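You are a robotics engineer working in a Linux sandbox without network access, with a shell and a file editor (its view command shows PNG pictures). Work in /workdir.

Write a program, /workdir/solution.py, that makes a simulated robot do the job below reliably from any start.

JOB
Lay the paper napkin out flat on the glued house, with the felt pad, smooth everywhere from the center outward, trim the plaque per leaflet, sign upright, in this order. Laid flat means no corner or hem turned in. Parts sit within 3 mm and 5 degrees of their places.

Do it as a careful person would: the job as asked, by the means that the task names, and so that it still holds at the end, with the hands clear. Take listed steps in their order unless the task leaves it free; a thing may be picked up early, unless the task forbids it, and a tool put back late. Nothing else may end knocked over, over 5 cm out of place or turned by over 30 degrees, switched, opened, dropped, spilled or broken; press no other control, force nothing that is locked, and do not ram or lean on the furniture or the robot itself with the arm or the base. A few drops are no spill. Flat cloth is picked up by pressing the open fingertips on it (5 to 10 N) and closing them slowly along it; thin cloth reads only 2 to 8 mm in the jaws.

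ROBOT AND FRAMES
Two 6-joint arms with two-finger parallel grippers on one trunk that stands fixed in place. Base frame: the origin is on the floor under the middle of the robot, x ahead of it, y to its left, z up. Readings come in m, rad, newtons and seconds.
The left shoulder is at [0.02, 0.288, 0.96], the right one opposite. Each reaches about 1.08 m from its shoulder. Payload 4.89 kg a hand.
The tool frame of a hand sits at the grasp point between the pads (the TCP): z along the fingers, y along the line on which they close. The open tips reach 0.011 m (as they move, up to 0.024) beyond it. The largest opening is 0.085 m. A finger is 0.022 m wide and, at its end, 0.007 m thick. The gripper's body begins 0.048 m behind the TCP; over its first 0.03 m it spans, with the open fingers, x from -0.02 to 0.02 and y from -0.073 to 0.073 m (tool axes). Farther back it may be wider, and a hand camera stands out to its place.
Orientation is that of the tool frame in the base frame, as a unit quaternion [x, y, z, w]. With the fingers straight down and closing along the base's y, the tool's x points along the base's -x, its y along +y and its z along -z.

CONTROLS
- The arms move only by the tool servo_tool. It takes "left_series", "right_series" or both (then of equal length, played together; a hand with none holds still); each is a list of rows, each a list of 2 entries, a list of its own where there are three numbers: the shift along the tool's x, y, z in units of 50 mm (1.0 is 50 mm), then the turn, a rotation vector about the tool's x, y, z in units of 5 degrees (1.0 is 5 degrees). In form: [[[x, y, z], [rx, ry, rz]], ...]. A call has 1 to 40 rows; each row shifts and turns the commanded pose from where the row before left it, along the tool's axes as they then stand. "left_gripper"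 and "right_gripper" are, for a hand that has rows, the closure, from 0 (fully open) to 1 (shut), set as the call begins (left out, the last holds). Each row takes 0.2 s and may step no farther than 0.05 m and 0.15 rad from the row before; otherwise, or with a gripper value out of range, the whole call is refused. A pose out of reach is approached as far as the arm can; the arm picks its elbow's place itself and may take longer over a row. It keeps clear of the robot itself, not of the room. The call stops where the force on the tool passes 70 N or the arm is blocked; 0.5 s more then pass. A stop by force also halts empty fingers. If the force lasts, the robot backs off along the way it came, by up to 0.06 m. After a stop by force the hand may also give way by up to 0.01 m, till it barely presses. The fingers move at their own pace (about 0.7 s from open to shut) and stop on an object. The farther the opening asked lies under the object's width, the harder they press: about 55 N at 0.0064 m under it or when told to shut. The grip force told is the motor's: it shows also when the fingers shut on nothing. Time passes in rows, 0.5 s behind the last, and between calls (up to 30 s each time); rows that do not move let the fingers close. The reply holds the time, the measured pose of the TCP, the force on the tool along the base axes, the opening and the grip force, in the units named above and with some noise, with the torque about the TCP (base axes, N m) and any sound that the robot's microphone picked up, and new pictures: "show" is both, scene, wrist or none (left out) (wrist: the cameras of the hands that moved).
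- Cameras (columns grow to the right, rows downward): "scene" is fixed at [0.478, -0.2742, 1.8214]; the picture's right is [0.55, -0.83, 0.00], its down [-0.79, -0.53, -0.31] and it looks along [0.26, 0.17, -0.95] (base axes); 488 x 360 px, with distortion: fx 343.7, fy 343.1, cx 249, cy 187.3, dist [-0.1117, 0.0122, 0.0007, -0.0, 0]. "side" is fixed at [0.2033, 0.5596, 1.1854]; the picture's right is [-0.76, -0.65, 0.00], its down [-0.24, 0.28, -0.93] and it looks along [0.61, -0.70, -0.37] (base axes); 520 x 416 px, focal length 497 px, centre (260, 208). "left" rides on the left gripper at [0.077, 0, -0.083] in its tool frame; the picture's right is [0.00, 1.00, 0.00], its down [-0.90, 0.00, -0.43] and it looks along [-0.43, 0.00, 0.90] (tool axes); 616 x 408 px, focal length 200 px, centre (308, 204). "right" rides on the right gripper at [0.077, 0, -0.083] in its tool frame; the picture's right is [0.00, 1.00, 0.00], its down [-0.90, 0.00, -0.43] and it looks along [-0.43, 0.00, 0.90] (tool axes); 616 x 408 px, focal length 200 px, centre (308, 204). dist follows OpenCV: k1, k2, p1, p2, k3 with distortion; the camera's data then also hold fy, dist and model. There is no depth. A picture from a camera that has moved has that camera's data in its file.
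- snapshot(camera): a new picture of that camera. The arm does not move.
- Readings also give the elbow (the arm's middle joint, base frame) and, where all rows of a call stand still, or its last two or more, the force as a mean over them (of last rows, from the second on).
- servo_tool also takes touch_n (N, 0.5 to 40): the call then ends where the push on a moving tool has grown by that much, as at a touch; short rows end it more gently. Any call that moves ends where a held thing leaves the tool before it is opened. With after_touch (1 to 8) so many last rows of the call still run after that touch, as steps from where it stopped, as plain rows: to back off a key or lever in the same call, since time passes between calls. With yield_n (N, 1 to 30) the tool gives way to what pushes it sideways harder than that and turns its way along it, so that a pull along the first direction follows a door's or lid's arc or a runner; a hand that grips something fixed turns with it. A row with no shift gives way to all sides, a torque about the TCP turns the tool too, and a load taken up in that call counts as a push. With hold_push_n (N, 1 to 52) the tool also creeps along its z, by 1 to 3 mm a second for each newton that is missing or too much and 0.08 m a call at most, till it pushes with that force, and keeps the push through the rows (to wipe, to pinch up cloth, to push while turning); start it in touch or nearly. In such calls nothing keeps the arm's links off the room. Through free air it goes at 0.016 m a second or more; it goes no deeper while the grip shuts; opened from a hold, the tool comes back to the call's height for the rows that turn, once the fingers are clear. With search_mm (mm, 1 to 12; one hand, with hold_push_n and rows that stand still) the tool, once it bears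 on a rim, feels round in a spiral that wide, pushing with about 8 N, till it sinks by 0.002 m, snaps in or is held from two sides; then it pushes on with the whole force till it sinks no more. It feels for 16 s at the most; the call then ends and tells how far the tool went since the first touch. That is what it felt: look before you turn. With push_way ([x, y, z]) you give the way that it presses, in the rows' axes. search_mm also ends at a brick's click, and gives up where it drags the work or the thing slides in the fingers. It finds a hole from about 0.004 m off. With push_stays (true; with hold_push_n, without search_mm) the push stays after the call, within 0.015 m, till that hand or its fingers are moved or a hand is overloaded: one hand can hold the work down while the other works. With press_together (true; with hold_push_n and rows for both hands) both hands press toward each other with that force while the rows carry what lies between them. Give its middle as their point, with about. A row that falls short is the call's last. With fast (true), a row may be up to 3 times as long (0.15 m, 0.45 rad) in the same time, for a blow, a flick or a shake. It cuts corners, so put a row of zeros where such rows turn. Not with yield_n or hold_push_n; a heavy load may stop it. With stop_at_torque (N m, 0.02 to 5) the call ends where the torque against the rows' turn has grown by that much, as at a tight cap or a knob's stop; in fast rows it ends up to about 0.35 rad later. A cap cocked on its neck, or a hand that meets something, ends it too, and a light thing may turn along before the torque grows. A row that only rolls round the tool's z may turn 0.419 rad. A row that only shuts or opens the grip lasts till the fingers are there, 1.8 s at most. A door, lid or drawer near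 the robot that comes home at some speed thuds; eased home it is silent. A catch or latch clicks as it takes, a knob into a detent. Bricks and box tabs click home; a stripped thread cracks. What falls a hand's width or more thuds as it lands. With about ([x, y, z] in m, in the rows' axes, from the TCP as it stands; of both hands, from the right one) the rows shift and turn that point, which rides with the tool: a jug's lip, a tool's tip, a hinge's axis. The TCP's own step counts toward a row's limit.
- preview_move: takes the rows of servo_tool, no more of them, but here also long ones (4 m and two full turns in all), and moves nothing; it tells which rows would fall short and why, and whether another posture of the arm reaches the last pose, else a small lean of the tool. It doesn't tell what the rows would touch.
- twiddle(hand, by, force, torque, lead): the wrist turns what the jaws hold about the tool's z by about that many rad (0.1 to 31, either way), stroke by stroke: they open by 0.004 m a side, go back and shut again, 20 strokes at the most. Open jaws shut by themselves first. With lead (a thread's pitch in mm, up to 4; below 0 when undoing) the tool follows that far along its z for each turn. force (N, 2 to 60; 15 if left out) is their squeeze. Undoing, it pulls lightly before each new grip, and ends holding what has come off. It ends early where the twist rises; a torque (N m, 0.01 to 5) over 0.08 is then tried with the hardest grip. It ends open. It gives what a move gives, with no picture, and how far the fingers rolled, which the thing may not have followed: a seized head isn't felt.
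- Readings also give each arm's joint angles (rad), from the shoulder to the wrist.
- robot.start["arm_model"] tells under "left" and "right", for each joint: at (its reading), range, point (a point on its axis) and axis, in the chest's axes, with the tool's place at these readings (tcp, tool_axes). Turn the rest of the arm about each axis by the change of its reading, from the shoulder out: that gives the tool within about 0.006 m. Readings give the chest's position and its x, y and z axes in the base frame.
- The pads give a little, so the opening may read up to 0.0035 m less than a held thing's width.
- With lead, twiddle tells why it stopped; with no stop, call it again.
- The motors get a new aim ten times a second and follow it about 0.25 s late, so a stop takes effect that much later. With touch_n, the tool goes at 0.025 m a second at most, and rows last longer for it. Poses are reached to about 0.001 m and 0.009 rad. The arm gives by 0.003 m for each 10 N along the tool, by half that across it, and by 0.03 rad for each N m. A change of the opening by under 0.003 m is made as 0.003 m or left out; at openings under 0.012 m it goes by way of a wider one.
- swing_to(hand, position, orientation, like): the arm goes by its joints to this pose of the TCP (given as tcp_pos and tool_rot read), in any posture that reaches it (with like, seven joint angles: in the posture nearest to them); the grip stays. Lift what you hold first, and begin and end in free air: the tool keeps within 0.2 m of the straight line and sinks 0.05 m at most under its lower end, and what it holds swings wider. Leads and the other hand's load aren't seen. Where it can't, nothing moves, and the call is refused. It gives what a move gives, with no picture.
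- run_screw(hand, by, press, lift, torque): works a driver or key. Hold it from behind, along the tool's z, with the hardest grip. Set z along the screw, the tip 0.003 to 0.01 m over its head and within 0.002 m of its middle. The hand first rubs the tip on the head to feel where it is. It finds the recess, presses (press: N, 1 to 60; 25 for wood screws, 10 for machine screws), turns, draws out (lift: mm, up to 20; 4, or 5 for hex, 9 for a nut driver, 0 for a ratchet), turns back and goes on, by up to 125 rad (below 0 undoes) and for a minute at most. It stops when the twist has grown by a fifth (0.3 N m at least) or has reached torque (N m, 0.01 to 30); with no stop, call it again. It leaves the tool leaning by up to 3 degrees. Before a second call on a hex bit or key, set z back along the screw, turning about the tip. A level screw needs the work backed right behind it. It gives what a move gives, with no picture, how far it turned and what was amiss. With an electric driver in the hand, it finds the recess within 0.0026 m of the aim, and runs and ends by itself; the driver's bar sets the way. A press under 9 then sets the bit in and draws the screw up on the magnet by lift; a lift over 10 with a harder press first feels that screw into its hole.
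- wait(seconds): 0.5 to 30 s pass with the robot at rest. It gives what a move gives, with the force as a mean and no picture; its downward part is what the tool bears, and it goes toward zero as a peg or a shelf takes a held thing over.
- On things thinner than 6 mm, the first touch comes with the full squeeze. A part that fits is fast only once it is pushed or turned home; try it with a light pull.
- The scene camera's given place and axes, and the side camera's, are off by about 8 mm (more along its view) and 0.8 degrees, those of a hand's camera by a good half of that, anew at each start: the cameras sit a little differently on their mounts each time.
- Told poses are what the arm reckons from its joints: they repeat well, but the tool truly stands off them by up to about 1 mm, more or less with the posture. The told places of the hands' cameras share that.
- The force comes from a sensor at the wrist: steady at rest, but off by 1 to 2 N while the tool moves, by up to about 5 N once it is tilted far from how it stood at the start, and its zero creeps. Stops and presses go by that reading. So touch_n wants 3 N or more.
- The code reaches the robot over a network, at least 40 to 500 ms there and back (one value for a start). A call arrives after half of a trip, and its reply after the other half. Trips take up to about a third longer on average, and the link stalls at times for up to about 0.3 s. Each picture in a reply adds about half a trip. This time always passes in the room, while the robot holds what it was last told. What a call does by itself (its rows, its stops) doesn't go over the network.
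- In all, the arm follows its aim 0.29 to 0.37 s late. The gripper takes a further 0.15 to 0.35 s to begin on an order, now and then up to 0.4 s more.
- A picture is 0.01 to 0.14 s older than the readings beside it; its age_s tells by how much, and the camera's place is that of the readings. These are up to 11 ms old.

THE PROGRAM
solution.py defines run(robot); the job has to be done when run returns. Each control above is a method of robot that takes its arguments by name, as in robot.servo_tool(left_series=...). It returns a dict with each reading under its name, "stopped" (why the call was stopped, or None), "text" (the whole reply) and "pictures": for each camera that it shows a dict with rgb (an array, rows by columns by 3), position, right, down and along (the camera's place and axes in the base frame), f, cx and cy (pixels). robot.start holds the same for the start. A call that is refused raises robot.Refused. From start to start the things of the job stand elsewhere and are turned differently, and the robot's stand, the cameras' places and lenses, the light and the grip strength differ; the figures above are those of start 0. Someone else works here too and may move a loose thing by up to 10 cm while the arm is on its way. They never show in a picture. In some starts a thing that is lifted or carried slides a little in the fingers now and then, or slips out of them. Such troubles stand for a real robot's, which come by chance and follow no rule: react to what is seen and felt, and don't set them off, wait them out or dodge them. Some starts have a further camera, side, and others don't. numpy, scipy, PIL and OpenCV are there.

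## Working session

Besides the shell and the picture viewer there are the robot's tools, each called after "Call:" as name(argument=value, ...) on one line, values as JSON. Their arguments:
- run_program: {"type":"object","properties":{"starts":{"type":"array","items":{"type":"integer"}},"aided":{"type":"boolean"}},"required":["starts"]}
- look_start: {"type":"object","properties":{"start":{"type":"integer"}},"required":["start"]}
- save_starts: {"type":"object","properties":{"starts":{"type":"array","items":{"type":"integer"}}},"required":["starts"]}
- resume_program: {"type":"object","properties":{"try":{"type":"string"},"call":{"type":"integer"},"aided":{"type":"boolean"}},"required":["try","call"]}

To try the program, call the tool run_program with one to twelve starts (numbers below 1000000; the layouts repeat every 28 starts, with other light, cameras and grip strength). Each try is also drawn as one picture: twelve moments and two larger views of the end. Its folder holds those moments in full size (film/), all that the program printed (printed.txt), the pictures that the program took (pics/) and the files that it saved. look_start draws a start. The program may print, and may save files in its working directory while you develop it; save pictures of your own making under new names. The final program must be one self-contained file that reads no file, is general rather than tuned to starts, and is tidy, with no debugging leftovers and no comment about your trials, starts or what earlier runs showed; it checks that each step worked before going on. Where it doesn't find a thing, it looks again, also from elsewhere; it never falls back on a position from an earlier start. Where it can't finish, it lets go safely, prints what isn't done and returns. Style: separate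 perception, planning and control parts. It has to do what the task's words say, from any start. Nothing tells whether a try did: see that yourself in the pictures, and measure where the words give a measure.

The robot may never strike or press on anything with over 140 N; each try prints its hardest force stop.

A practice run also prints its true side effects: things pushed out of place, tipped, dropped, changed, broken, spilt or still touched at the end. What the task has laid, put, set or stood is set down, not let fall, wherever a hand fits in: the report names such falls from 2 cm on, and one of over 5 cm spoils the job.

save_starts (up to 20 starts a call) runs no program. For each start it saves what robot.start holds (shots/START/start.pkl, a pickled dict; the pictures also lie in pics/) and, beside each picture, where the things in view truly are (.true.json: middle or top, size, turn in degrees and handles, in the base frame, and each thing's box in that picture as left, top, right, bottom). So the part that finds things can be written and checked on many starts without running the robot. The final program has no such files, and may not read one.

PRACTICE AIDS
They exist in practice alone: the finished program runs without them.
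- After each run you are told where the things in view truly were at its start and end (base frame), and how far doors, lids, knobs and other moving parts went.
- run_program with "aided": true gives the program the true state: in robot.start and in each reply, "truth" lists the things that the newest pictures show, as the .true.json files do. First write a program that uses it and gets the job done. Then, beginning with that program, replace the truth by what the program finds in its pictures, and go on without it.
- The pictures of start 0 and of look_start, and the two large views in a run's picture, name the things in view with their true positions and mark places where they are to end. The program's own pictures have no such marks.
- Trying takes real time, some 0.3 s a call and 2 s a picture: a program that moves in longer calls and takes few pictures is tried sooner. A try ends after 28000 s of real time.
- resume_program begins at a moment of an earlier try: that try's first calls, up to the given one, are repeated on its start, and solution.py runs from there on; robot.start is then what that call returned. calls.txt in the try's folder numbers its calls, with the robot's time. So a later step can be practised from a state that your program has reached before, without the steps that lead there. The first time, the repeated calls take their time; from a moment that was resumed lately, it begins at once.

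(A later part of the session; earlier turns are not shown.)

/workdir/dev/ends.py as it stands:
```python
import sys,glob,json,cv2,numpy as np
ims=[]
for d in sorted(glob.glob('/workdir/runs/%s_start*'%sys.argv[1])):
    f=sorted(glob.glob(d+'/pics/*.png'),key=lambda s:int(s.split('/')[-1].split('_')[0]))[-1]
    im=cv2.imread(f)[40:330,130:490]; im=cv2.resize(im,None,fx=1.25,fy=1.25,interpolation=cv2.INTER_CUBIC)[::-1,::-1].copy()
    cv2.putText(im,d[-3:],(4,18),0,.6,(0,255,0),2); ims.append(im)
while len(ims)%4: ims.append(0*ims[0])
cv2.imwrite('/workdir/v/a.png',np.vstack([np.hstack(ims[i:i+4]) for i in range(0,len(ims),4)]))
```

View /workdir/v/a.png

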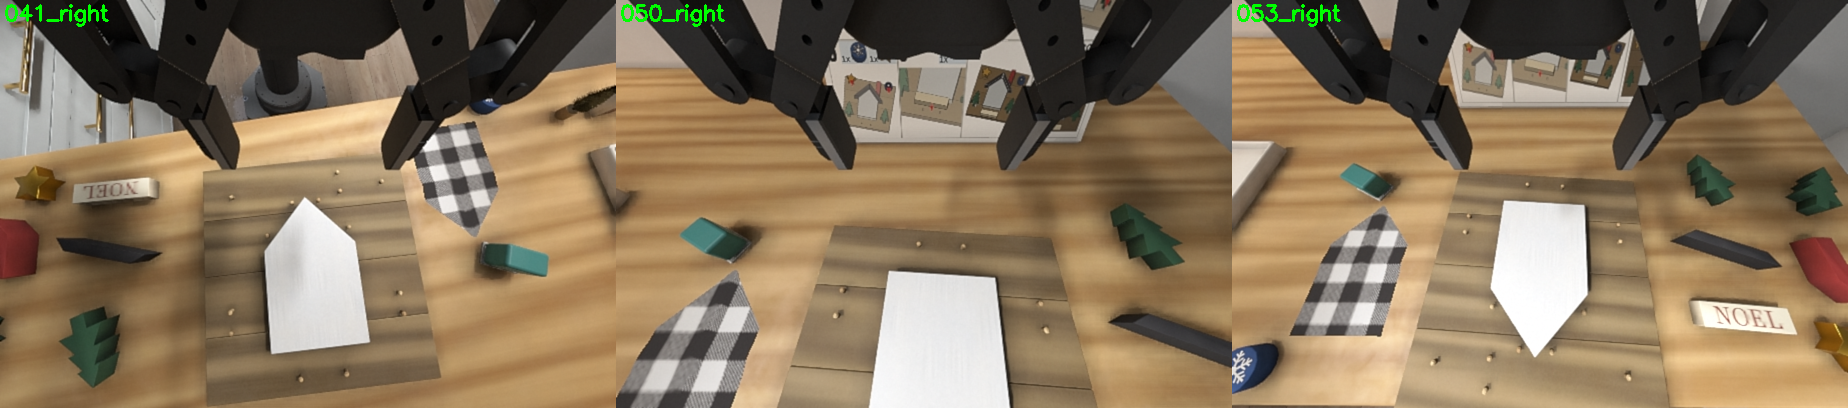

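Call:
run_program(starts=[268,269,270,271,272,273,274,275,276,277,278,279])

```text
start 268: the program ran to its end; ended at 1142 s after 615 calls; force stops 0; side effects: none; picture: runs/104_start268/film.png
truly, at the start (base frame, m): paper napkin middle [0.732, 0.222, 0.741], its own corners [[0.664, 0.276, 0.74], [0.664, 0.168, 0.74], [0.772, 0.168, 0.74], [0.773, 0.276, 0.741]], 100% lying open; glued house top [0.78, 0.024, 0.778], turned -90.0 degrees; felt pad middle [0.78, 0.349, 0.759], turned 2.0 degrees; plaque middle [0.792, 0.024, 0.759], turned -90.0 degrees; roof slat middle [0.626, -0.185, 0.756], turned 91.0 degrees; roof slat middle [0.639, -0.345, 0.756], turned -80.0 degrees; chimney middle [0.706, -0.467, 0.755], turned 84.0 degrees; flat tree middle [0.841, -0.239, 0.753], turned -54.0 degrees; flat tree middle [0.84, -0.392, 0.753], turned -154.0 degrees; star middle [0.718, -0.298, 0.75], turned 171.0 degrees; snowflake disc middle [0.647, 0.344, 0.75], turned 54.0 degrees; noel sign middle [0.69, -0.205, 0.75], turned -65.0 degrees; gold tree middle [0.677, 0.407, 0.772], turned 180.0 degrees; tiny house middle [0.677, 0.475, 0.773], turned -84.0 degrees
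truly, at the end (base frame, m): paper napkin middle [0.779, 0.026, 0.78], its own corners [[0.71, 0.077, 0.785], [0.714, -0.024, 0.785], [0.817, -0.022, 0.783], [0.816, 0.072, 0.785]], 100% lying open; glued house top [0.781, 0.025, 0.778], turned -90.0 degrees; felt pad middle [0.78, 0.349, 0.759], turned 3.0 degrees; plaque middle [0.793, 0.025, 0.759], turned -90.0 degrees; roof slat middle [0.856, -0.009, 0.774], turned -138.0 degrees; roof slat middle [0.855, 0.061, 0.774], turned -42.0 degrees; chimney middle [0.886, -0.021, 0.773], turned -91.0 degrees; flat tree middle [0.743, -0.077, 0.771], turned -90.0 degrees; flat tree middle [0.742, 0.127, 0.771], turned -90.0 degrees; star middle [0.889, 0.119, 0.768], turned 126.0 degrees; snowflake disc middle [0.892, -0.078, 0.768], turned 91.0 degrees; noel sign middle [0.673, 0.025, 0.768], turned -89.0 degrees; tiny house middle [0.677, 0.475, 0.773], turned -84.0 degrees; gold tree middle [0.677, 0.407, 0.772], turned 180.0 degrees; favor base middle [0.675, 0.58, 0.753], turned -90.0 degrees
The napkin is laid and smoothed, and the plaque is trimmed.

start 269: the program ran to its end; ended at 1088 s after 629 calls; force stops 0; side effects: none; picture: runs/104_start269/film.png
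truly, at the start (base frame, m): paper napkin middle [0.732, 0.172, 0.741], its own corners [[0.664, 0.226, 0.74], [0.664, 0.118, 0.74], [0.772, 0.118, 0.74], [0.773, 0.226, 0.741]], 100% lying open; glued house top [0.756, -0.033, 0.778], turned -86.0 degrees; felt pad middle [0.832, 0.247, 0.759], turned 36.0 degrees; plaque middle [0.768, -0.032, 0.759], turned -86.0 degrees; roof slat middle [0.713, -0.252, 0.756], turned -112.0 degrees; roof slat middle [0.732, -0.51, 0.756], turned 154.0 degrees; chimney middle [0.661, -0.409, 0.755], turned -56.0 degrees; flat tree middle [0.819, -0.255, 0.753], turned -63.0 degrees; flat tree middle [0.751, -0.405, 0.753], turned 14.0 degrees; star middle [0.901, -0.395, 0.75], turned 70.0 degrees; snowflake disc middle [0.756, 0.26, 0.75], turned -127.0 degrees; noel sign middle [0.91, -0.255, 0.75], turned -100.0 degrees; gold tree middle [0.677, 0.357, 0.772], turned 180.0 degrees; tiny house middle [0.677, 0.425, 0.773], turned -84.0 degrees
truly, at the end (base frame, m): paper napkin middle [0.751, -0.033, 0.779], its own corners [[0.681, 0.013, 0.786], [0.689, -0.09, 0.779], [0.792, -0.078, 0.783], [0.783, 0.008, 0.786]], 96% lying open; glued house top [0.755, -0.033, 0.778], turned -86.0 degrees; felt pad middle [0.831, 0.248, 0.759], turned 37.0 degrees; plaque middle [0.767, -0.032, 0.759], turned -86.0 degrees; roof slat middle [0.826, 0.006, 0.774], turned -38.0 degrees; roof slat middle [0.831, -0.063, 0.774], turned -134.0 degrees; chimney middle [0.862, -0.073, 0.773], turned -86.0 degrees; flat tree middle [0.722, -0.137, 0.771], turned -86.0 degrees; flat tree middle [0.709, 0.066, 0.771], turned -85.0 degrees; star middle [0.859, 0.072, 0.768], turned -14.0 degrees; snowflake disc middle [0.871, -0.129,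 0.768], turned -86.0 degrees; noel sign middle [0.647, -0.04, 0.768], turned -86.0 degrees; tiny house middle [0.677, 0.425, 0.773], turned -84.0 degrees; favor base middle [0.675, 0.53, 0.753], turned -90.0 degrees; gold tree middle [0.677, 0.357, 0.772], turned 180.0 degrees
The napkin is laid and smoothed, and the plaque is trimmed.

start 270: the program ran to its end; ended at 1150 s after 618 calls; force stops 0; side effects: none; picture: runs/104_start270/film.png
truly, at the start (base frame, m): paper napkin middle [0.732, 0.222, 0.741], its own corners [[0.664, 0.276, 0.74], [0.664, 0.168, 0.74], [0.772, 0.168, 0.74], [0.772, 0.276, 0.741]], 100% lying open; glued house top [0.774, 0.002, 0.778], turned -92.0 degrees; felt pad middle [0.903, 0.237, 0.759], turned 82.0 degrees; plaque middle [0.786, 0.002, 0.759], turned -92.0 degrees; roof slat middle [0.828, -0.396, 0.756], turned -76.0 degrees; roof slat middle [0.674, -0.379, 0.756], turned 87.0 degrees; chimney middle [0.648, -0.222, 0.755], turned 22.0 degrees; flat tree middle [0.839, -0.196, 0.753], turned -179.0 degrees; flat tree middle [0.739, -0.33, 0.753], turned 175.0 degrees; star middle [0.733, -0.427, 0.75], turned -38.0 degrees; snowflake disc middle [0.794, 0.311, 0.75], turned -27.0 degrees; noel sign middle [0.703, -0.218, 0.75], turned -88.0 degrees; gold tree middle [0.677, 0.407, 0.772], turned -180.0 degrees; tiny house middle [0.677, 0.475, 0.773], turned -84.0 degrees
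truly, at the end (base frame, m): paper napkin middle [0.77, 0.002, 0.779], its own corners [[0.704, 0.057, 0.78], [0.704, -0.05, 0.785], [0.807, -0.048, 0.783], [0.806, 0.042, 0.784]], 95% lying open; glued house top [0.774, 0.002, 0.778], turned -92.0 degrees; felt pad middle [0.902, 0.236, 0.759], turned 82.0 degrees; plaque middle [0.786, 0.001, 0.759], turned -92.0 degrees; roof slat middle [0.849, 0.034, 0.774], turned -44.0 degrees; roof slat middle [0.847, -0.035, 0.774], turned -140.0 degrees; chimney middle [0.877, -0.049, 0.773], turned -92.0 degrees; flat tree middle [0.738, 0.105, 0.771], turned -92.0 degrees; flat tree middle [0.731, -0.099, 0.771], turned -92.0 degrees; star middle [0.887, 0.09, 0.768], turned -165.0 degrees; snowflake disc middle [0.881, -0.106, 0.768], turned 91.0 degrees; noel sign middle [0.666, 0.005, 0.768], turned -92.0 degrees; tiny house middle [0.677, 0.475, 0.773], turned -84.0 degrees; gold tree middle [0.677, 0.407, 0.772], turned -180.0 degrees; favor base middle [0.675, 0.58, 0.753], turned -90.0 degrees
The napkin is laid and smoothed, and the plaque is trimmed.

start 271: the program ran to its end; ended at 1108 s after 628 calls; force stops 0; side effects: none; picture: runs/104_start271/film.png
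truly, at the start (base frame, m): paper napkin middle [0.732, 0.222, 0.741], its own corners [[0.664, 0.276, 0.74], [0.664, 0.168, 0.74], [0.772, 0.168, 0.74], [0.773, 0.276, 0.741]], 100% lying open; glued house top [0.808, 0.004, 0.778], turned -89.0 degrees; felt pad middle [0.906, 0.236, 0.759], turned -81.0 degrees; plaque middle [0.82, 0.004, 0.759], turned -89.0 degrees; roof slat middle [0.643, -0.216, 0.756], turned -93.0 degrees; roof slat middle [0.67, -0.361, 0.756], turned -64.0 degrees; chimney middle [0.756, -0.289, 0.755], turned -68.0 degrees; flat tree middle [0.911, -0.372, 0.753], turned -95.0 degrees; flat tree middle [0.685, -0.477, 0.753], turned 105.0 degrees; star middle [0.715, -0.208, 0.75], turned 10.0 degrees; snowflake disc middle [0.711, 0.331, 0.75], turned -77.0 degrees; noel sign middle [0.866, -0.243, 0.75], turned -44.0 degrees; gold tree middle [0.677, 0.407, 0.772], turned 180.0 degrees; tiny house middle [0.677, 0.475, 0.773], turned -84.0 degrees
truly, at the end (base frame, m): paper napkin middle [0.799, 0.01, 0.779], its own corners [[0.729, 0.059, 0.779], [0.736, -0.047, 0.783], [0.839, -0.034, 0.78], [0.834, 0.055, 0.783]], 99% lying open; glued house top [0.801, 0.01, 0.778], turned -88.0 degrees; felt pad middle [0.907, 0.236, 0.759], turned -80.0 degrees; plaque middle [0.813, 0.01, 0.759], turned -88.0 degrees; roof slat middle [0.876, -0.023, 0.774], turned -136.0 degrees; roof slat middle [0.874, 0.046, 0.774], turned -41.0 degrees; chimney middle [0.906, -0.034, 0.773], turned -89.0 degrees; flat tree middle [0.764, -0.094, 0.771], turned -88.0 degrees; flat tree middle [0.759, 0.11, 0.771], turned -88.0 degrees; star middle [0.907, 0.109, 0.768], turned 55.0 degrees; snowflake disc middle [0.913, -0.092, 0.768], turned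 -90.0 degrees; noel sign middle [0.693, 0.006, 0.768], turned -89.0 degrees; tiny house middle [0.677, 0.475, 0.773], turned -84.0 degrees; gold tree middle [0.677, 0.407, 0.772], turned 180.0 degrees; favor base middle [0.675, 0.58, 0.753], turned -90.0 degrees
The napkin is laid and smoothed, and the plaque is trimmed.

start 272: the program ran to its end; ended at 1267 s after 727 calls; force stops 0; side effects: none; picture: runs/104_start272/film.png
truly, at the start (base frame, m): paper napkin middle [0.732, 0.222, 0.741], its own corners [[0.664, 0.276, 0.74], [0.664, 0.168, 0.74], [0.772, 0.168, 0.74], [0.772, 0.276, 0.741]], 100% lying open; glued house top [0.805, 0.015, 0.778], turned -90.0 degrees; felt pad middle [0.9, 0.327, 0.759], turned 151.0 degrees; plaque middle [0.817, 0.015, 0.759], turned -90.0 degrees; roof slat middle [0.653, -0.228, 0.756], turned -97.0 degrees; roof slat middle [0.796, -0.469, 0.756], turned 31.0 degrees; chimney middle [0.78, -0.216, 0.755], turned 123.0 degrees; flat tree middle [0.874, -0.223, 0.753], turned 30.0 degrees; flat tree middle [0.855, -0.356, 0.753], turned -121.0 degrees; star middle [0.732, -0.364, 0.75], turned -21.0 degrees; snowflake disc middle [0.683, 0.348, 0.75], turned -62.0 degrees; noel sign middle [0.704, -0.24, 0.75], turned -80.0 degrees; gold tree middle [0.677, 0.407, 0.772], turned -180.0 degrees; tiny house middle [0.677, 0.475, 0.773], turned -84.0 degrees
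truly, at the end (base frame, m): paper napkin middle [0.805, 0.016, 0.779], its own corners [[0.735, 0.066, 0.782], [0.792, -0.001, 0.778], [0.838, -0.031, 0.787], [0.838, 0.059, 0.781]], 86% lying open; glued house top [0.804, 0.015, 0.778], turned -90.0 degrees; felt pad middle [0.898, 0.328, 0.759], turned 151.0 degrees; plaque middle [0.816, 0.015, 0.759], turned -90.0 degrees; roof slat middle [0.879, -0.019, 0.774], turned -137.0 degrees; roof slat middle [0.878, 0.051, 0.774], turned -42.0 degrees; chimney middle [0.909, -0.031, 0.773], turned -89.0 degrees; flat tree middle [0.764, 0.117, 0.771], turned -89.0 degrees; flat tree middle [0.766, -0.087, 0.771], turned -90.0 degrees; star middle [0.914, 0.108, 0.768], turned -162.0 degrees; snowflake disc middle [0.915, -0.088, 0.768], turned -92.0 degrees; noel sign middle [0.696, 0.015, 0.768], turned -89.0 degrees; tiny house middle [0.677, 0.475, 0.773], turned -84.0 degrees; gold tree middle [0.677, 0.407, 0.772], turned -180.0 degrees; favor base middle [0.675, 0.58, 0.753], turned -90.0 degrees
the felt pad slipped from the left hand; trying again
the roof slat slipped from the left hand; trying again
The napkin is laid and smoothed, and the plaque is trimmed.

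start 273: the program ran to its end; ended at 1559 s after 760 calls; force stops 0; side effects: none; picture: runs/104_start273/film.png
truly, at the start (base frame, m): paper napkin middle [0.732, 0.222, 0.741], its own corners [[0.664, 0.276, 0.74], [0.664, 0.168, 0.74], [0.772, 0.168, 0.74], [0.773, 0.276, 0.741]], 100% lying open; glued house top [0.811, 0.01, 0.778], turned 85.0 degrees; felt pad middle [0.741, 0.332, 0.759], turned 95.0 degrees; plaque middle [0.799, 0.011, 0.759], turned 85.0 degrees; roof slat middle [0.652, -0.225, 0.756], turned -89.0 degrees; roof slat middle [0.613, -0.235, 0.756], turned 88.0 degrees; chimney middle [0.73, -0.385, 0.755], turned 113.0 degrees; flat tree middle [0.771, -0.214, 0.753], turned -3.0 degrees; flat tree middle [0.923, -0.337, 0.753], turned 146.0 degrees; star middle [0.866, -0.242, 0.75], turned 176.0 degrees; snowflake disc middle [0.673, 0.322, 0.75], turned 97.0 degrees; noel sign middle [0.703, -0.217, 0.75], turned -85.0 degrees; gold tree middle [0.677, 0.407, 0.772], turned 180.0 degrees
truly, at the end (base frame, m): paper napkin middle [0.824, 0.01, 0.779], its own corners [[0.885, -0.05, 0.779], [0.894, 0.057, 0.78], [0.789, 0.055, 0.788], [0.782, -0.032, 0.78]], 97% lying open; glued house top [0.822, 0.01, 0.778], turned 86.0 degrees; felt pad middle [0.697, 0.242, 0.759], turned 90.0 degrees; plaque middle [0.81, 0.011, 0.759], turned 86.0 degrees; roof slat middle [0.75, 0.049, 0.774], turned 38.0 degrees; roof slat middle [0.745, -0.019, 0.774], turned 135.0 degrees; chimney middle [0.721, 0.064, 0.773], turned 86.0 degrees; flat tree middle [0.867, 0.109, 0.771], turned 86.0 degrees; flat tree middle [0.854, -0.094, 0.771], turned 86.0 degrees; star middle [0.705, -0.08, 0.768], turned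 158.0 degrees; snowflake disc middle [0.719, 0.121, 0.768], turned 86.0 degrees; noel sign middle [0.929, 0.003, 0.768], turned 86.0 degrees; tiny house middle [0.677, 0.475, 0.773], turned -84.0 degrees; gold tree middle [0.677, 0.407, 0.772], turned 180.0 degrees; favor base middle [0.675, 0.58, 0.753], turned -90.0 degrees
the sign slipped from the right hand; trying again
The napkin is laid and smoothed, and the plaque is trimmed.

start 274: the program ran to its end; ended at 1197 s after 600 calls; force stops 0; side effects: none; picture: runs/104_start274/film.png
truly, at the start (base frame, m): paper napkin middle [0.732, 0.222, 0.741], its own corners [[0.664, 0.276, 0.74], [0.664, 0.168, 0.74], [0.772, 0.168, 0.74], [0.773, 0.276, 0.741]], 100% lying open; glued house top [0.768, 0.007, 0.778], turned -90.0 degrees; felt pad middle [0.633, 0.206, 0.759], turned 104.0 degrees; plaque middle [0.78, 0.007, 0.759], turned -90.0 degrees; roof slat middle [0.829, -0.394, 0.756], turned 14.0 degrees; roof slat middle [0.801, -0.245, 0.756], turned -89.0 degrees; chimney middle [0.892, -0.322, 0.755], turned 110.0 degrees; flat tree middle [0.904, -0.197, 0.753], turned 147.0 degrees; flat tree middle [0.666, -0.453, 0.753], turned -109.0 degrees; star middle [0.813, -0.469, 0.75], turned -57.0 degrees; snowflake disc middle [0.698, 0.324, 0.75], turned -5.0 degrees; noel sign middle [0.708, -0.195, 0.75], turned 175.0 degrees; gold tree middle [0.677, 0.407, 0.772], turned 180.0 degrees
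truly, at the end (base frame, m): paper napkin middle [0.763, 0.007, 0.78], its own corners [[0.696, 0.058, 0.787], [0.7, -0.046, 0.789], [0.801, -0.041, 0.781], [0.798, 0.05, 0.784]], 94% lying open; glued house top [0.768, 0.007, 0.778], turned -90.0 degrees; felt pad middle [0.633, 0.203, 0.759], turned 104.0 degrees; plaque middle [0.78, 0.007, 0.759], turned -90.0 degrees; roof slat middle [0.842, 0.042, 0.774], turned -42.0 degrees; roof slat middle [0.842, -0.028, 0.774], turned -138.0 degrees; chimney middle [0.872, -0.039, 0.773], turned -90.0 degrees; flat tree middle [0.729, 0.109, 0.771], turned -90.0 degrees; flat tree middle [0.729, -0.095, 0.771], turned -90.0 degrees; star middle [0.878, 0.1, 0.768], turned -162.0 degrees; snowflake disc middle [0.878, -0.097, 0.768], turned 149.0 degrees; noel sign middle [0.659, 0.007, 0.768], turned -90.0 degrees; tiny house middle [0.677, 0.475, 0.773], turned -84.0 degrees; gold tree middle [0.677, 0.407, 0.772], turned 180.0 degrees; favor base middle [0.675, 0.58, 0.753], turned -90.0 degrees
The napkin is laid and smoothed, and the plaque is trimmed.

start 275: the program ran to its end; ended at 1159 s after 610 calls; force stops 0; side effects: none; picture: runs/104_start275/film.png
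truly, at the start (base frame, m): paper napkin middle [0.732, 0.222, 0.741], its own corners [[0.664, 0.276, 0.74], [0.664, 0.168, 0.74], [0.772, 0.168, 0.74], [0.772, 0.276, 0.741]], 100% lying open; glued house top [0.788, -0.004, 0.778], turned -85.0 degrees; felt pad middle [0.89, 0.229, 0.759], turned -131.0 degrees; plaque middle [0.8, -0.003, 0.759], turned -85.0 degrees; roof slat middle [0.643, -0.23, 0.756], turned -97.0 degrees; roof slat middle [0.793, -0.442, 0.756], turned -64.0 degrees; chimney middle [0.906, -0.271, 0.755], turned -162.0 degrees; flat tree middle [0.77, -0.236, 0.753], turned -174.0 degrees; flat tree middle [0.656, -0.351, 0.753], turned -1.0 degrees; star middle [0.775, -0.326, 0.75], turned 69.0 degrees; snowflake disc middle [0.717, 0.314, 0.75], turned 142.0 degrees; noel sign middle [0.703, -0.24, 0.75], turned -85.0 degrees; gold tree middle [0.677, 0.407, 0.772], turned -180.0 degrees; tiny house middle [0.677, 0.475, 0.773], turned -84.0 degrees
truly, at the end (base frame, m): paper napkin middle [0.788, -0.005, 0.779], its own corners [[0.715, 0.041, 0.785], [0.733, -0.057, 0.792], [0.831, -0.051, 0.779], [0.818, 0.039, 0.784]], 93% lying open; glued house top [0.79, -0.005, 0.778], turned -85.0 degrees; felt pad middle [0.891, 0.228, 0.759], turned -131.0 degrees; plaque middle [0.802, -0.004, 0.759], turned -85.0 degrees; roof slat middle [0.867, -0.033, 0.774], turned -134.0 degrees; roof slat middle [0.861, 0.036, 0.774], turned -36.0 degrees; chimney middle [0.899, -0.043, 0.773], turned -85.0 degrees; flat tree middle [0.76, -0.11, 0.771], turned -85.0 degrees; flat tree middle [0.743, 0.093, 0.771], turned -85.0 degrees; star middle [0.894, 0.099, 0.768], turned -85.0 degrees; snowflake disc middle [0.909, -0.099, 0.768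], turned -84.0 degrees; noel sign middle [0.683, -0.015, 0.768], turned -85.0 degrees; tiny house middle [0.677, 0.475, 0.773], turned -84.0 degrees; gold tree middle [0.677, 0.407, 0.772], turned -180.0 degrees; favor base middle [0.675, 0.58, 0.753], turned -90.0 degrees
The plaque is trimmed. Not done: the napkin doesn't look quite flat and in its place.

start 276: the program ran to its end; ended at 1111 s after 620 calls; force stops 0; side effects: none; picture: runs/104_start276/film.png
truly, at the start (base frame, m): paper napkin middle [0.732, 0.172, 0.741], its own corners [[0.664, 0.226, 0.74], [0.664, 0.118, 0.74], [0.772, 0.118, 0.74], [0.772, 0.226, 0.741]], 100% lying open; glued house top [0.773, -0.037, 0.778], turned -85.0 degrees; felt pad middle [0.862, 0.278, 0.759], turned 92.0 degrees; plaque middle [0.785, -0.036, 0.759], turned -85.0 degrees; roof slat middle [0.657, -0.26, 0.756], turned -90.0 degrees; roof slat middle [0.711, -0.385, 0.756], turned -160.0 degrees; chimney middle [0.654, -0.475, 0.755], turned 3.0 degrees; flat tree middle [0.74, -0.275, 0.753], turned 106.0 degrees; flat tree middle [0.907, -0.279, 0.753], turned -114.0 degrees; star middle [0.9, -0.371, 0.75], turned 54.0 degrees; snowflake disc middle [0.729, 0.298, 0.75], turned 67.0 degrees; noel sign middle [0.774, -0.489, 0.75], turned -103.0 degrees; gold tree middle [0.677, 0.357, 0.772], turned -180.0 degrees; tiny house middle [0.677, 0.425, 0.773], turned -84.0 degrees
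truly, at the end (base frame, m): paper napkin middle [0.77, -0.036, 0.779], its own corners [[0.698, 0.011, 0.784], [0.71, -0.095, 0.78], [0.814, -0.078, 0.781], [0.802, 0.008, 0.786]], 98% lying open; glued house top [0.774, -0.037, 0.778], turned -85.0 degrees; felt pad middle [0.862, 0.281, 0.759], turned 92.0 degrees; plaque middle [0.786, -0.036, 0.759], turned -85.0 degrees; roof slat middle [0.845, 0.005, 0.774], turned -37.0 degrees; roof slat middle [0.851, -0.064, 0.774], turned -133.0 degrees; chimney middle [0.882, -0.074, 0.773], turned -85.0 degrees; flat tree middle [0.726, 0.061, 0.771], turned -85.0 degrees; flat tree middle [0.745, -0.142, 0.771], turned -85.0 degrees; star middle [0.876, 0.07, 0.768], turned -13.0 degrees; snowflake disc middle [0.893, -0.13, 0.768], turned 96.0 degrees; noel sign middle [0.667, -0.047, 0.768], turned -85.0 degrees; tiny house middle [0.677, 0.425, 0.773], turned -84.0 degrees; favor base middle [0.675, 0.53, 0.753], turned -90.0 degrees; gold tree middle [0.677, 0.357, 0.772], turned -180.0 degrees
The napkin is laid and smoothed, and the plaque is trimmed.

start 277: the program ran to its end; ended at 1117 s after 616 calls; force stops 0; side effects: none; picture: runs/104_start277/film.png
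truly, at the start (base frame, m): paper napkin middle [0.732, 0.172, 0.741], its own corners [[0.664, 0.226, 0.74], [0.664, 0.118, 0.74], [0.772, 0.118, 0.74], [0.773, 0.226, 0.741]], 100% lying open; glued house top [0.841, -0.041, 0.778], turned -90.0 degrees; felt pad middle [0.719, 0.279, 0.759], turned -121.0 degrees; plaque middle [0.853, -0.041, 0.759], turned -90.0 degrees; roof slat middle [0.657, -0.175, 0.756], turned -81.0 degrees; roof slat middle [0.958, -0.277, 0.756], turned -161.0 degrees; chimney middle [0.843, -0.482, 0.755], turned 150.0 degrees; flat tree middle [0.756, -0.234, 0.753], turned 101.0 degrees; flat tree middle [0.872, -0.359, 0.753], turned -62.0 degrees; star middle [0.684, -0.432, 0.75], turned 2.0 degrees; snowflake disc middle [0.65, 0.294, 0.75], turned 11.0 degrees; noel sign middle [0.739, -0.323, 0.75], turned -6.0 degrees; gold tree middle [0.677, 0.357, 0.772], turned 180.0 degrees; tiny house middle [0.677, 0.425, 0.773], turned -84.0 degrees
truly, at the end (base frame, m): paper napkin middle [0.811, -0.026, 0.779], its own corners [[0.742, 0.026, 0.778], [0.748, -0.081, 0.787], [0.852, -0.066, 0.787], [0.845, 0.015, 0.786]], 96% lying open; glued house top [0.814, -0.025, 0.778], turned -91.0 degrees; felt pad middle [0.72, 0.278, 0.759], turned -121.0 degrees; plaque middle [0.826, -0.026, 0.759], turned -91.0 degrees; roof slat middle [0.889, 0.009, 0.774], turned -43.0 degrees; roof slat middle [0.888, -0.061, 0.774], turned -138.0 degrees; chimney middle [0.918, -0.074, 0.773], turned -91.0 degrees; flat tree middle [0.777, 0.077, 0.771], turned -90.0 degrees; flat tree middle [0.774, -0.127, 0.771], turned -91.0 degrees; star middle [0.927, 0.068, 0.768], turned -92.0 degrees; snowflake disc middle [0.923, -0.13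, 0.768], turned -31.0 degrees; noel sign middle [0.706, -0.024, 0.768], turned -91.0 degrees; tiny house middle [0.677, 0.425, 0.773], turned -84.0 degrees; favor base middle [0.675, 0.53, 0.753], turned -90.0 degrees; gold tree middle [0.677, 0.357, 0.772], turned 180.0 degrees
The napkin is laid and smoothed, and the plaque is trimmed.

start 278: the program ran to its end; ended at 1318 s after 618 calls; force stops 0; side effects: none; picture: runs/104_start278/film.png
truly, at the start (base frame, m): paper napkin middle [0.732, 0.222, 0.741], its own corners [[0.664, 0.276, 0.74], [0.664, 0.168, 0.74], [0.772, 0.168, 0.74], [0.772, 0.276, 0.741]], 100% lying open; glued house top [0.812, -0.006, 0.778], turned -88.0 degrees; felt pad middle [0.932, 0.184, 0.759], turned 16.0 degrees; plaque middle [0.824, -0.006, 0.759], turned -88.0 degrees; roof slat middle [0.639, -0.057, 0.756], turned -104.0 degrees; roof slat middle [0.699, -0.204, 0.756], turned 174.0 degrees; chimney middle [0.801, -0.389, 0.755], turned -137.0 degrees; flat tree middle [0.929, -0.204, 0.753], turned -95.0 degrees; flat tree middle [0.731, -0.475, 0.753], turned 88.0 degrees; star middle [0.827, -0.243, 0.75], turned -151.0 degrees; snowflake disc middle [0.679, 0.344, 0.75], turned -68.0 degrees; noel sign middle [0.718, -0.279, 0.75], turned -4.0 degrees; gold tree middle [0.677, 0.407, 0.772], turned -180.0 degrees; tiny house middle [0.677, 0.475, 0.773], turned -84.0 degrees
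truly, at the end (base frame, m): paper napkin middle [0.81, -0.023, 0.78], its own corners [[0.741, 0.028, 0.786], [0.749, -0.072, 0.792], [0.846, -0.07, 0.78], [0.846, 0.022, 0.787]], 95% lying open; glued house top [0.812, -0.024, 0.778], turned -89.0 degrees; felt pad middle [0.931, 0.185, 0.759], turned 16.0 degrees; plaque middle [0.824, -0.023, 0.759], turned -89.0 degrees; roof slat middle [0.886, 0.012, 0.774], turned -41.0 degrees; roof slat middle [0.887, -0.057, 0.774], turned -138.0 degrees; chimney middle [0.917, -0.069, 0.773], turned -90.0 degrees; flat tree middle [0.774, -0.126, 0.771], turned -90.0 degrees; flat tree middle [0.772, 0.078, 0.771], turned -89.0 degrees; star middle [0.919, 0.074, 0.768], turned 54.0 degrees; snowflake disc middle [0.923, -0.126, 0.768], turned -89.0 degrees; noel sign middle [0.704, -0.025, 0.768], turned -89.0 degrees; tiny house middle [0.677, 0.475, 0.773], turned -84.0 degrees; gold tree middle [0.677, 0.407, 0.772], turned -180.0 degrees; favor base middle [0.675, 0.58, 0.753], turned -90.0 degrees
The napkin is laid and smoothed, and the plaque is trimmed.

start 279: the program ran to its end; ended at 1369 s after 688 calls; force stops 0; side effects: none; picture: runs/104_start279/film.png
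truly, at the start (base frame, m): paper napkin middle [0.732, 0.222, 0.741], its own corners [[0.664, 0.276, 0.74], [0.664, 0.168, 0.74], [0.772, 0.168, 0.74], [0.773, 0.276, 0.741]], 100% lying open; glued house top [0.786, -0.003, 0.778], turned -95.0 degrees; felt pad middle [0.889, 0.345, 0.759], turned 57.0 degrees; plaque middle [0.798, -0.004, 0.759], turned -95.0 degrees; roof slat middle [0.683, -0.464, 0.756], turned -161.0 degrees; roof slat middle [0.752, -0.368, 0.756], turned 0.0 degrees; chimney middle [0.882, -0.224, 0.755], turned 161.0 degrees; flat tree middle [0.781, -0.229, 0.753], turned -2.0 degrees; flat tree middle [0.826, -0.438, 0.753], turned -176.0 degrees; star middle [0.63, -0.236, 0.75], turned -8.0 degrees; snowflake disc middle [0.785, 0.365, 0.75], turned -49.0 degrees; noel sign middle [0.714, -0.255, 0.75], turned -102.0 degrees; gold tree middle [0.677, 0.407, 0.772], turned 180.0 degrees
truly, at the end (base frame, m): paper napkin middle [0.781, -0.003, 0.779], its own corners [[0.719, 0.057, 0.78], [0.711, -0.05, 0.782], [0.815, -0.058, 0.78], [0.822, 0.038, 0.786]], 100% lying open; glued house top [0.785, -0.003, 0.778], turned -95.0 degrees; felt pad middle [0.889, 0.344, 0.759], turned 57.0 degrees; plaque middle [0.797, -0.004, 0.759], turned -95.0 degrees; roof slat middle [0.856, -0.043, 0.774], turned -143.0 degrees; roof slat middle [0.862, 0.025, 0.774], turned -47.0 degrees; chimney middle [0.885, -0.059, 0.773], turned -96.0 degrees; flat tree middle [0.755, 0.102, 0.771], turned -94.0 degrees; flat tree middle [0.737, -0.101, 0.771], turned -95.0 degrees; star middle [0.903, 0.08, 0.768], turned -168.0 degrees; snowflake disc middle [0.885, -0.116, 0.768], turned 145.0 degrees; noel sign middle [0.677, 0.008, 0.768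], turned -95.0 degrees; tiny house middle [0.677, 0.475, 0.773], turned -84.0 degrees; gold tree middle [0.677, 0.407, 0.772], turned 180.0 degrees; favor base middle [0.675, 0.58, 0.753], turned -90.0 degrees
the roof slat slipped from the right hand; trying again
the star slipped from the left hand; trying again
the star slipped from the left hand; trying again
The napkin is laid and smoothed, and the plaque is trimmed.
```

```bash
cd /workdir; cat dev/t45.py | head -30; cat dev/sq.py; grep -n "class Print" -A75 src/c_see.py
```

```text
exec(open('dev/t7.py').read().split("if __name__")[0])
def note(*a): pass
import json,os
def picviews(run):
    F=sorted(glob.glob('/workdir/runs/%s/pics/*.png'%run))[4:]; S=pickle.load(open('/workdir/shots/0/start.pkl','rb')); eyes={}
    for h in HANDS:
        P=pose_of(S[h+'_tcp_pos'],Rotation.from_quat(S[h+'_tool_rot']).as_matrix()); eyes[h]=Eye(inverse(P)@camera_pose(S['pictures'][h]))
    def get(i,opening=.085):
        f=F[i-4]; j=json.load(open(f[:-4]+'.json')); h=f.split('_')[-1][:-4]; j=dict(j,rgb=cv2.imread(f)[...,::-1])
        v=View(j,eyes[h],opening); v.side=h; return v
    return eyes,get
def picbench(run):
    eyes,get=picviews(run); V=[get(i) for i in range(4,20)]; V6=V[:6]; I=np.eye(4); P={}
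    for h in HANDS: eyes[h].wood=table_tint([v for v in V6 if v.side==h])
    f=sightings(HOUSE,V6,WORKSPACE,count=2)[0]
    for h in HANDS:
        own=[v for v in V[6:] if v.side==h]
        g=fit_pose([(HOUSE,I)],f.pose,own,searches=(16,8,4,2),calibrate=True)
        P[h]=fit_pose([(HOUSE,I),(BOARD,I)],g.pose,own+[v for v in V6 if v.side==h],searches=(4,2,2),calibrate=True).pose
    top=find_worktop(V6,P['left']); F=find_things(V6,top,P['left'])
    B=Bench(P,[Thing(*x) for x in F],top,*survey_clutter(V6,[(BOARD,P['left']),(HOUSE,P['left']),*F],top,P['left']))
    return B,Planner(B,K),get
if __name__=='__main__':
    B,pl,get=picbench('090_start211'); print(get(32).tool[:3,3],B.worktop)
    B.loose.remove(B.things(NAPKIN)[0]); B.move_plaque('left',upright(.826,-.021,TABLE,-89)); pad=B.things(PAD)[0]; sm=Smoothing(B,K)
    import time
    print([s for s in pl.free_spots(pad)])
    for n in (FEW,MANY):
        t=time.time(); S=pl.stopovers(pad,sm.aims('right'),pl.resting_places(pad,n)); print(time.time()-t,len(S),[(a.pose[:2,3],round(yaw_of(a.pose)),round(a.cost,1)) for a in S][:40:4])
    g=[g for g in grasps_of(pad,'left') if g.light][0]
import sys,glob,cv2,numpy as np
# sq.py cols run:call,call -> centre crops of the program's pictures by call number
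ims=[]
for a in sys.argv[2:]:
    r,ps=a.split(':')
    for p in ps.split(','):
        f=sorted(glob.glob('/workdir/runs/%s/pics/%03d_*.png'%(r,int(p))))[0]; im=cv2.resize(cv2.imread(f)[50:290,168:448],(350,300),interpolation=cv2.INTER_CUBIC)
        cv2.putText(im,r[-3:]+' '+f.split('/')[-1][:-4],(4,16),0,.55,(0,255,255),2); ims.append(im)
cols=int(sys.argv[1]); ims+=[ims[0]*0]*(-len(ims)%cols)
cv2.imwrite('/workdir/v/a.png',np.vstack([np.hstack(ims[i:i+cols]) for i in range(0,len(ims),cols)]))
496:class Print:
497-    """The napkin's pattern as it showed on the table, by which it is found again on the house."""
498-    AREA = Area((-54 * MM, -84 * MM), (54 * MM, 84 * MM), 1 * MM)
499-    SEARCH = Area((-76 * MM, -106 * MM), (76 * MM, 106 * MM), 1 * MM)
500-
501-    def __init__(self, view, pose):
502-        self.pattern = self.tones(view, pose, self.AREA)
503-        self.depth = -outline_distance(GABLE, self.AREA.spots).reshape(self.pattern.shape)
504-
505-    @staticmethod
506-    def tones(view, pose, area):
507-        face = sample(view.rgb[..., 1], view.pixels_of(area, pose @ upright(z=NAPKIN.height)))
508-        return cv2.GaussianBlur(np.log(face + 30), (0, 0), 1.5)
509-
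510-    @staticmethod
511-    def evened(tones):
512-        """The tones with the same contrast everywhere, for the print pales where it lies in the glue."""
513-        detail = tones - cv2.GaussianBlur(tones, (0, 0), 4)
514-        return detail / np.sqrt(cv2.GaussianBlur(detail ** 2, (0, 0), 4) + 0.03 ** 2)
515-
516-    def match(self, view, guess, mask):
517-        seen, known = self.evened(self.tones(view, guess, self.SEARCH)), self.evened(self.pattern)
518-        scores = cv2.matchTemplate(seen, known, cv2.TM_CCOEFF_NORMED, mask=np.float32(mask))
519-        scores = cv2.resize(np.nan_to_num(scores, posinf=0), None, fx=3, fy=3, interpolation=cv2.INTER_CUBIC)
520-        row, column = np.array(np.unravel_index(scores.argmax(), scores.shape)) - len(scores) // 2
521-        return Fit(guess @ upright(column * MM / 3, row * MM / 3), float(scores.max()), 0)
522-
523-    def find(self, view, guess, below=np.inf):
524-        """Where the napkin lies near a pose, judged by what shows of it below some y.
525-
526-        The support tells how well its pattern shows.
527-        """
528-        shown = sample(view.clear(15), view.pixels_of(self.AREA, guess)) > 0
529-        mask = shown & (self.depth > 2 * MM) & (self.AREA.points[..., 1] < below)
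530-        if mask.mean() < 0.15:
531-            return Fit(guess, 0.0, 0)
532-        for yaws in (np.arange(-24, 25, 3), np.arange(-2, 2.1, 0.25)):
533-            fit = best_fit(self.match(view, guess @ upright(yaw=yaw), mask) for yaw in yaws)
534-            guess = fit.pose
535-        return fit
536-
537-    def compare(self, view, pose):
538-        """How well the napkin agrees with its pattern, and how much its worst patch differs.
539-
540-        Each is about 1 at most: for full agreement, and for a fold.
541-        """
542-        inside = self.depth > 5 * MM
543-        seen, known = ((tones - tones[inside].mean()) / tones[inside].std()
544-                       for tones in (self.tones(view, pose, self.AREA), self.pattern))
545-        span = np.ones((9, 9), np.uint8)
546-        beyond = np.maximum(seen - cv2.dilate(known, span), cv2.erode(known, span) - seen)
547-        flaw = ndimage.uniform_filter(np.maximum(beyond, 0) * inside, 9).max() / np.ptp(known[inside])
548-        return (seen * known)[inside].mean(), flaw
549-
550-
551-def bare_table(views, known, z):
552-    """For each cell of the room at a height, how many views show wood through it and how many show it."""
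553-    bare = shown = 0
554-    for view in views:
555-        clear, pixels = view.clear(6, known), view.pixels_of(ROOM, upright(z=z))
556-        wood = cv2.erode(view.likeness("table"), np.ones((3, 3), np.uint8)) * clear
557-        bare, shown = bare + (sample(wood, pixels) > 0.5), shown + (sample(clear, pixels) > 0)
558-    return bare, shown
559-
560-
561-def find_worktop(views, plaque):
562-    """The part of the workspace that lies within the table's front edge and its right end."""
563-    def first_rise(within, axis):
564-        share = (bare * within).sum(axis) / np.maximum((shown * within).sum(axis), 40)
565-        return np.argmax(ndimage.minimum_filter1d(share, 3) > 0.6 * np.percentile(share, 85)) - 1
566-    bare, shown = bare_table(views, [(BOARD, plaque), (HOUSE, plaque)], TABLE)
567-    x, y = np.moveaxis(ROOM.points, 2, 0)
568-    front = x[0, first_rise(abs(y) < 0.45, axis=0)]
569-    return replace(WORKSPACE, low=(front, y[first_rise((x > front) & (x < 1.0), axis=1), 0]))
570-
571-
```

```bash
cd /workdir; python3 dev/ends.py 104
```

```text
(no output)
```

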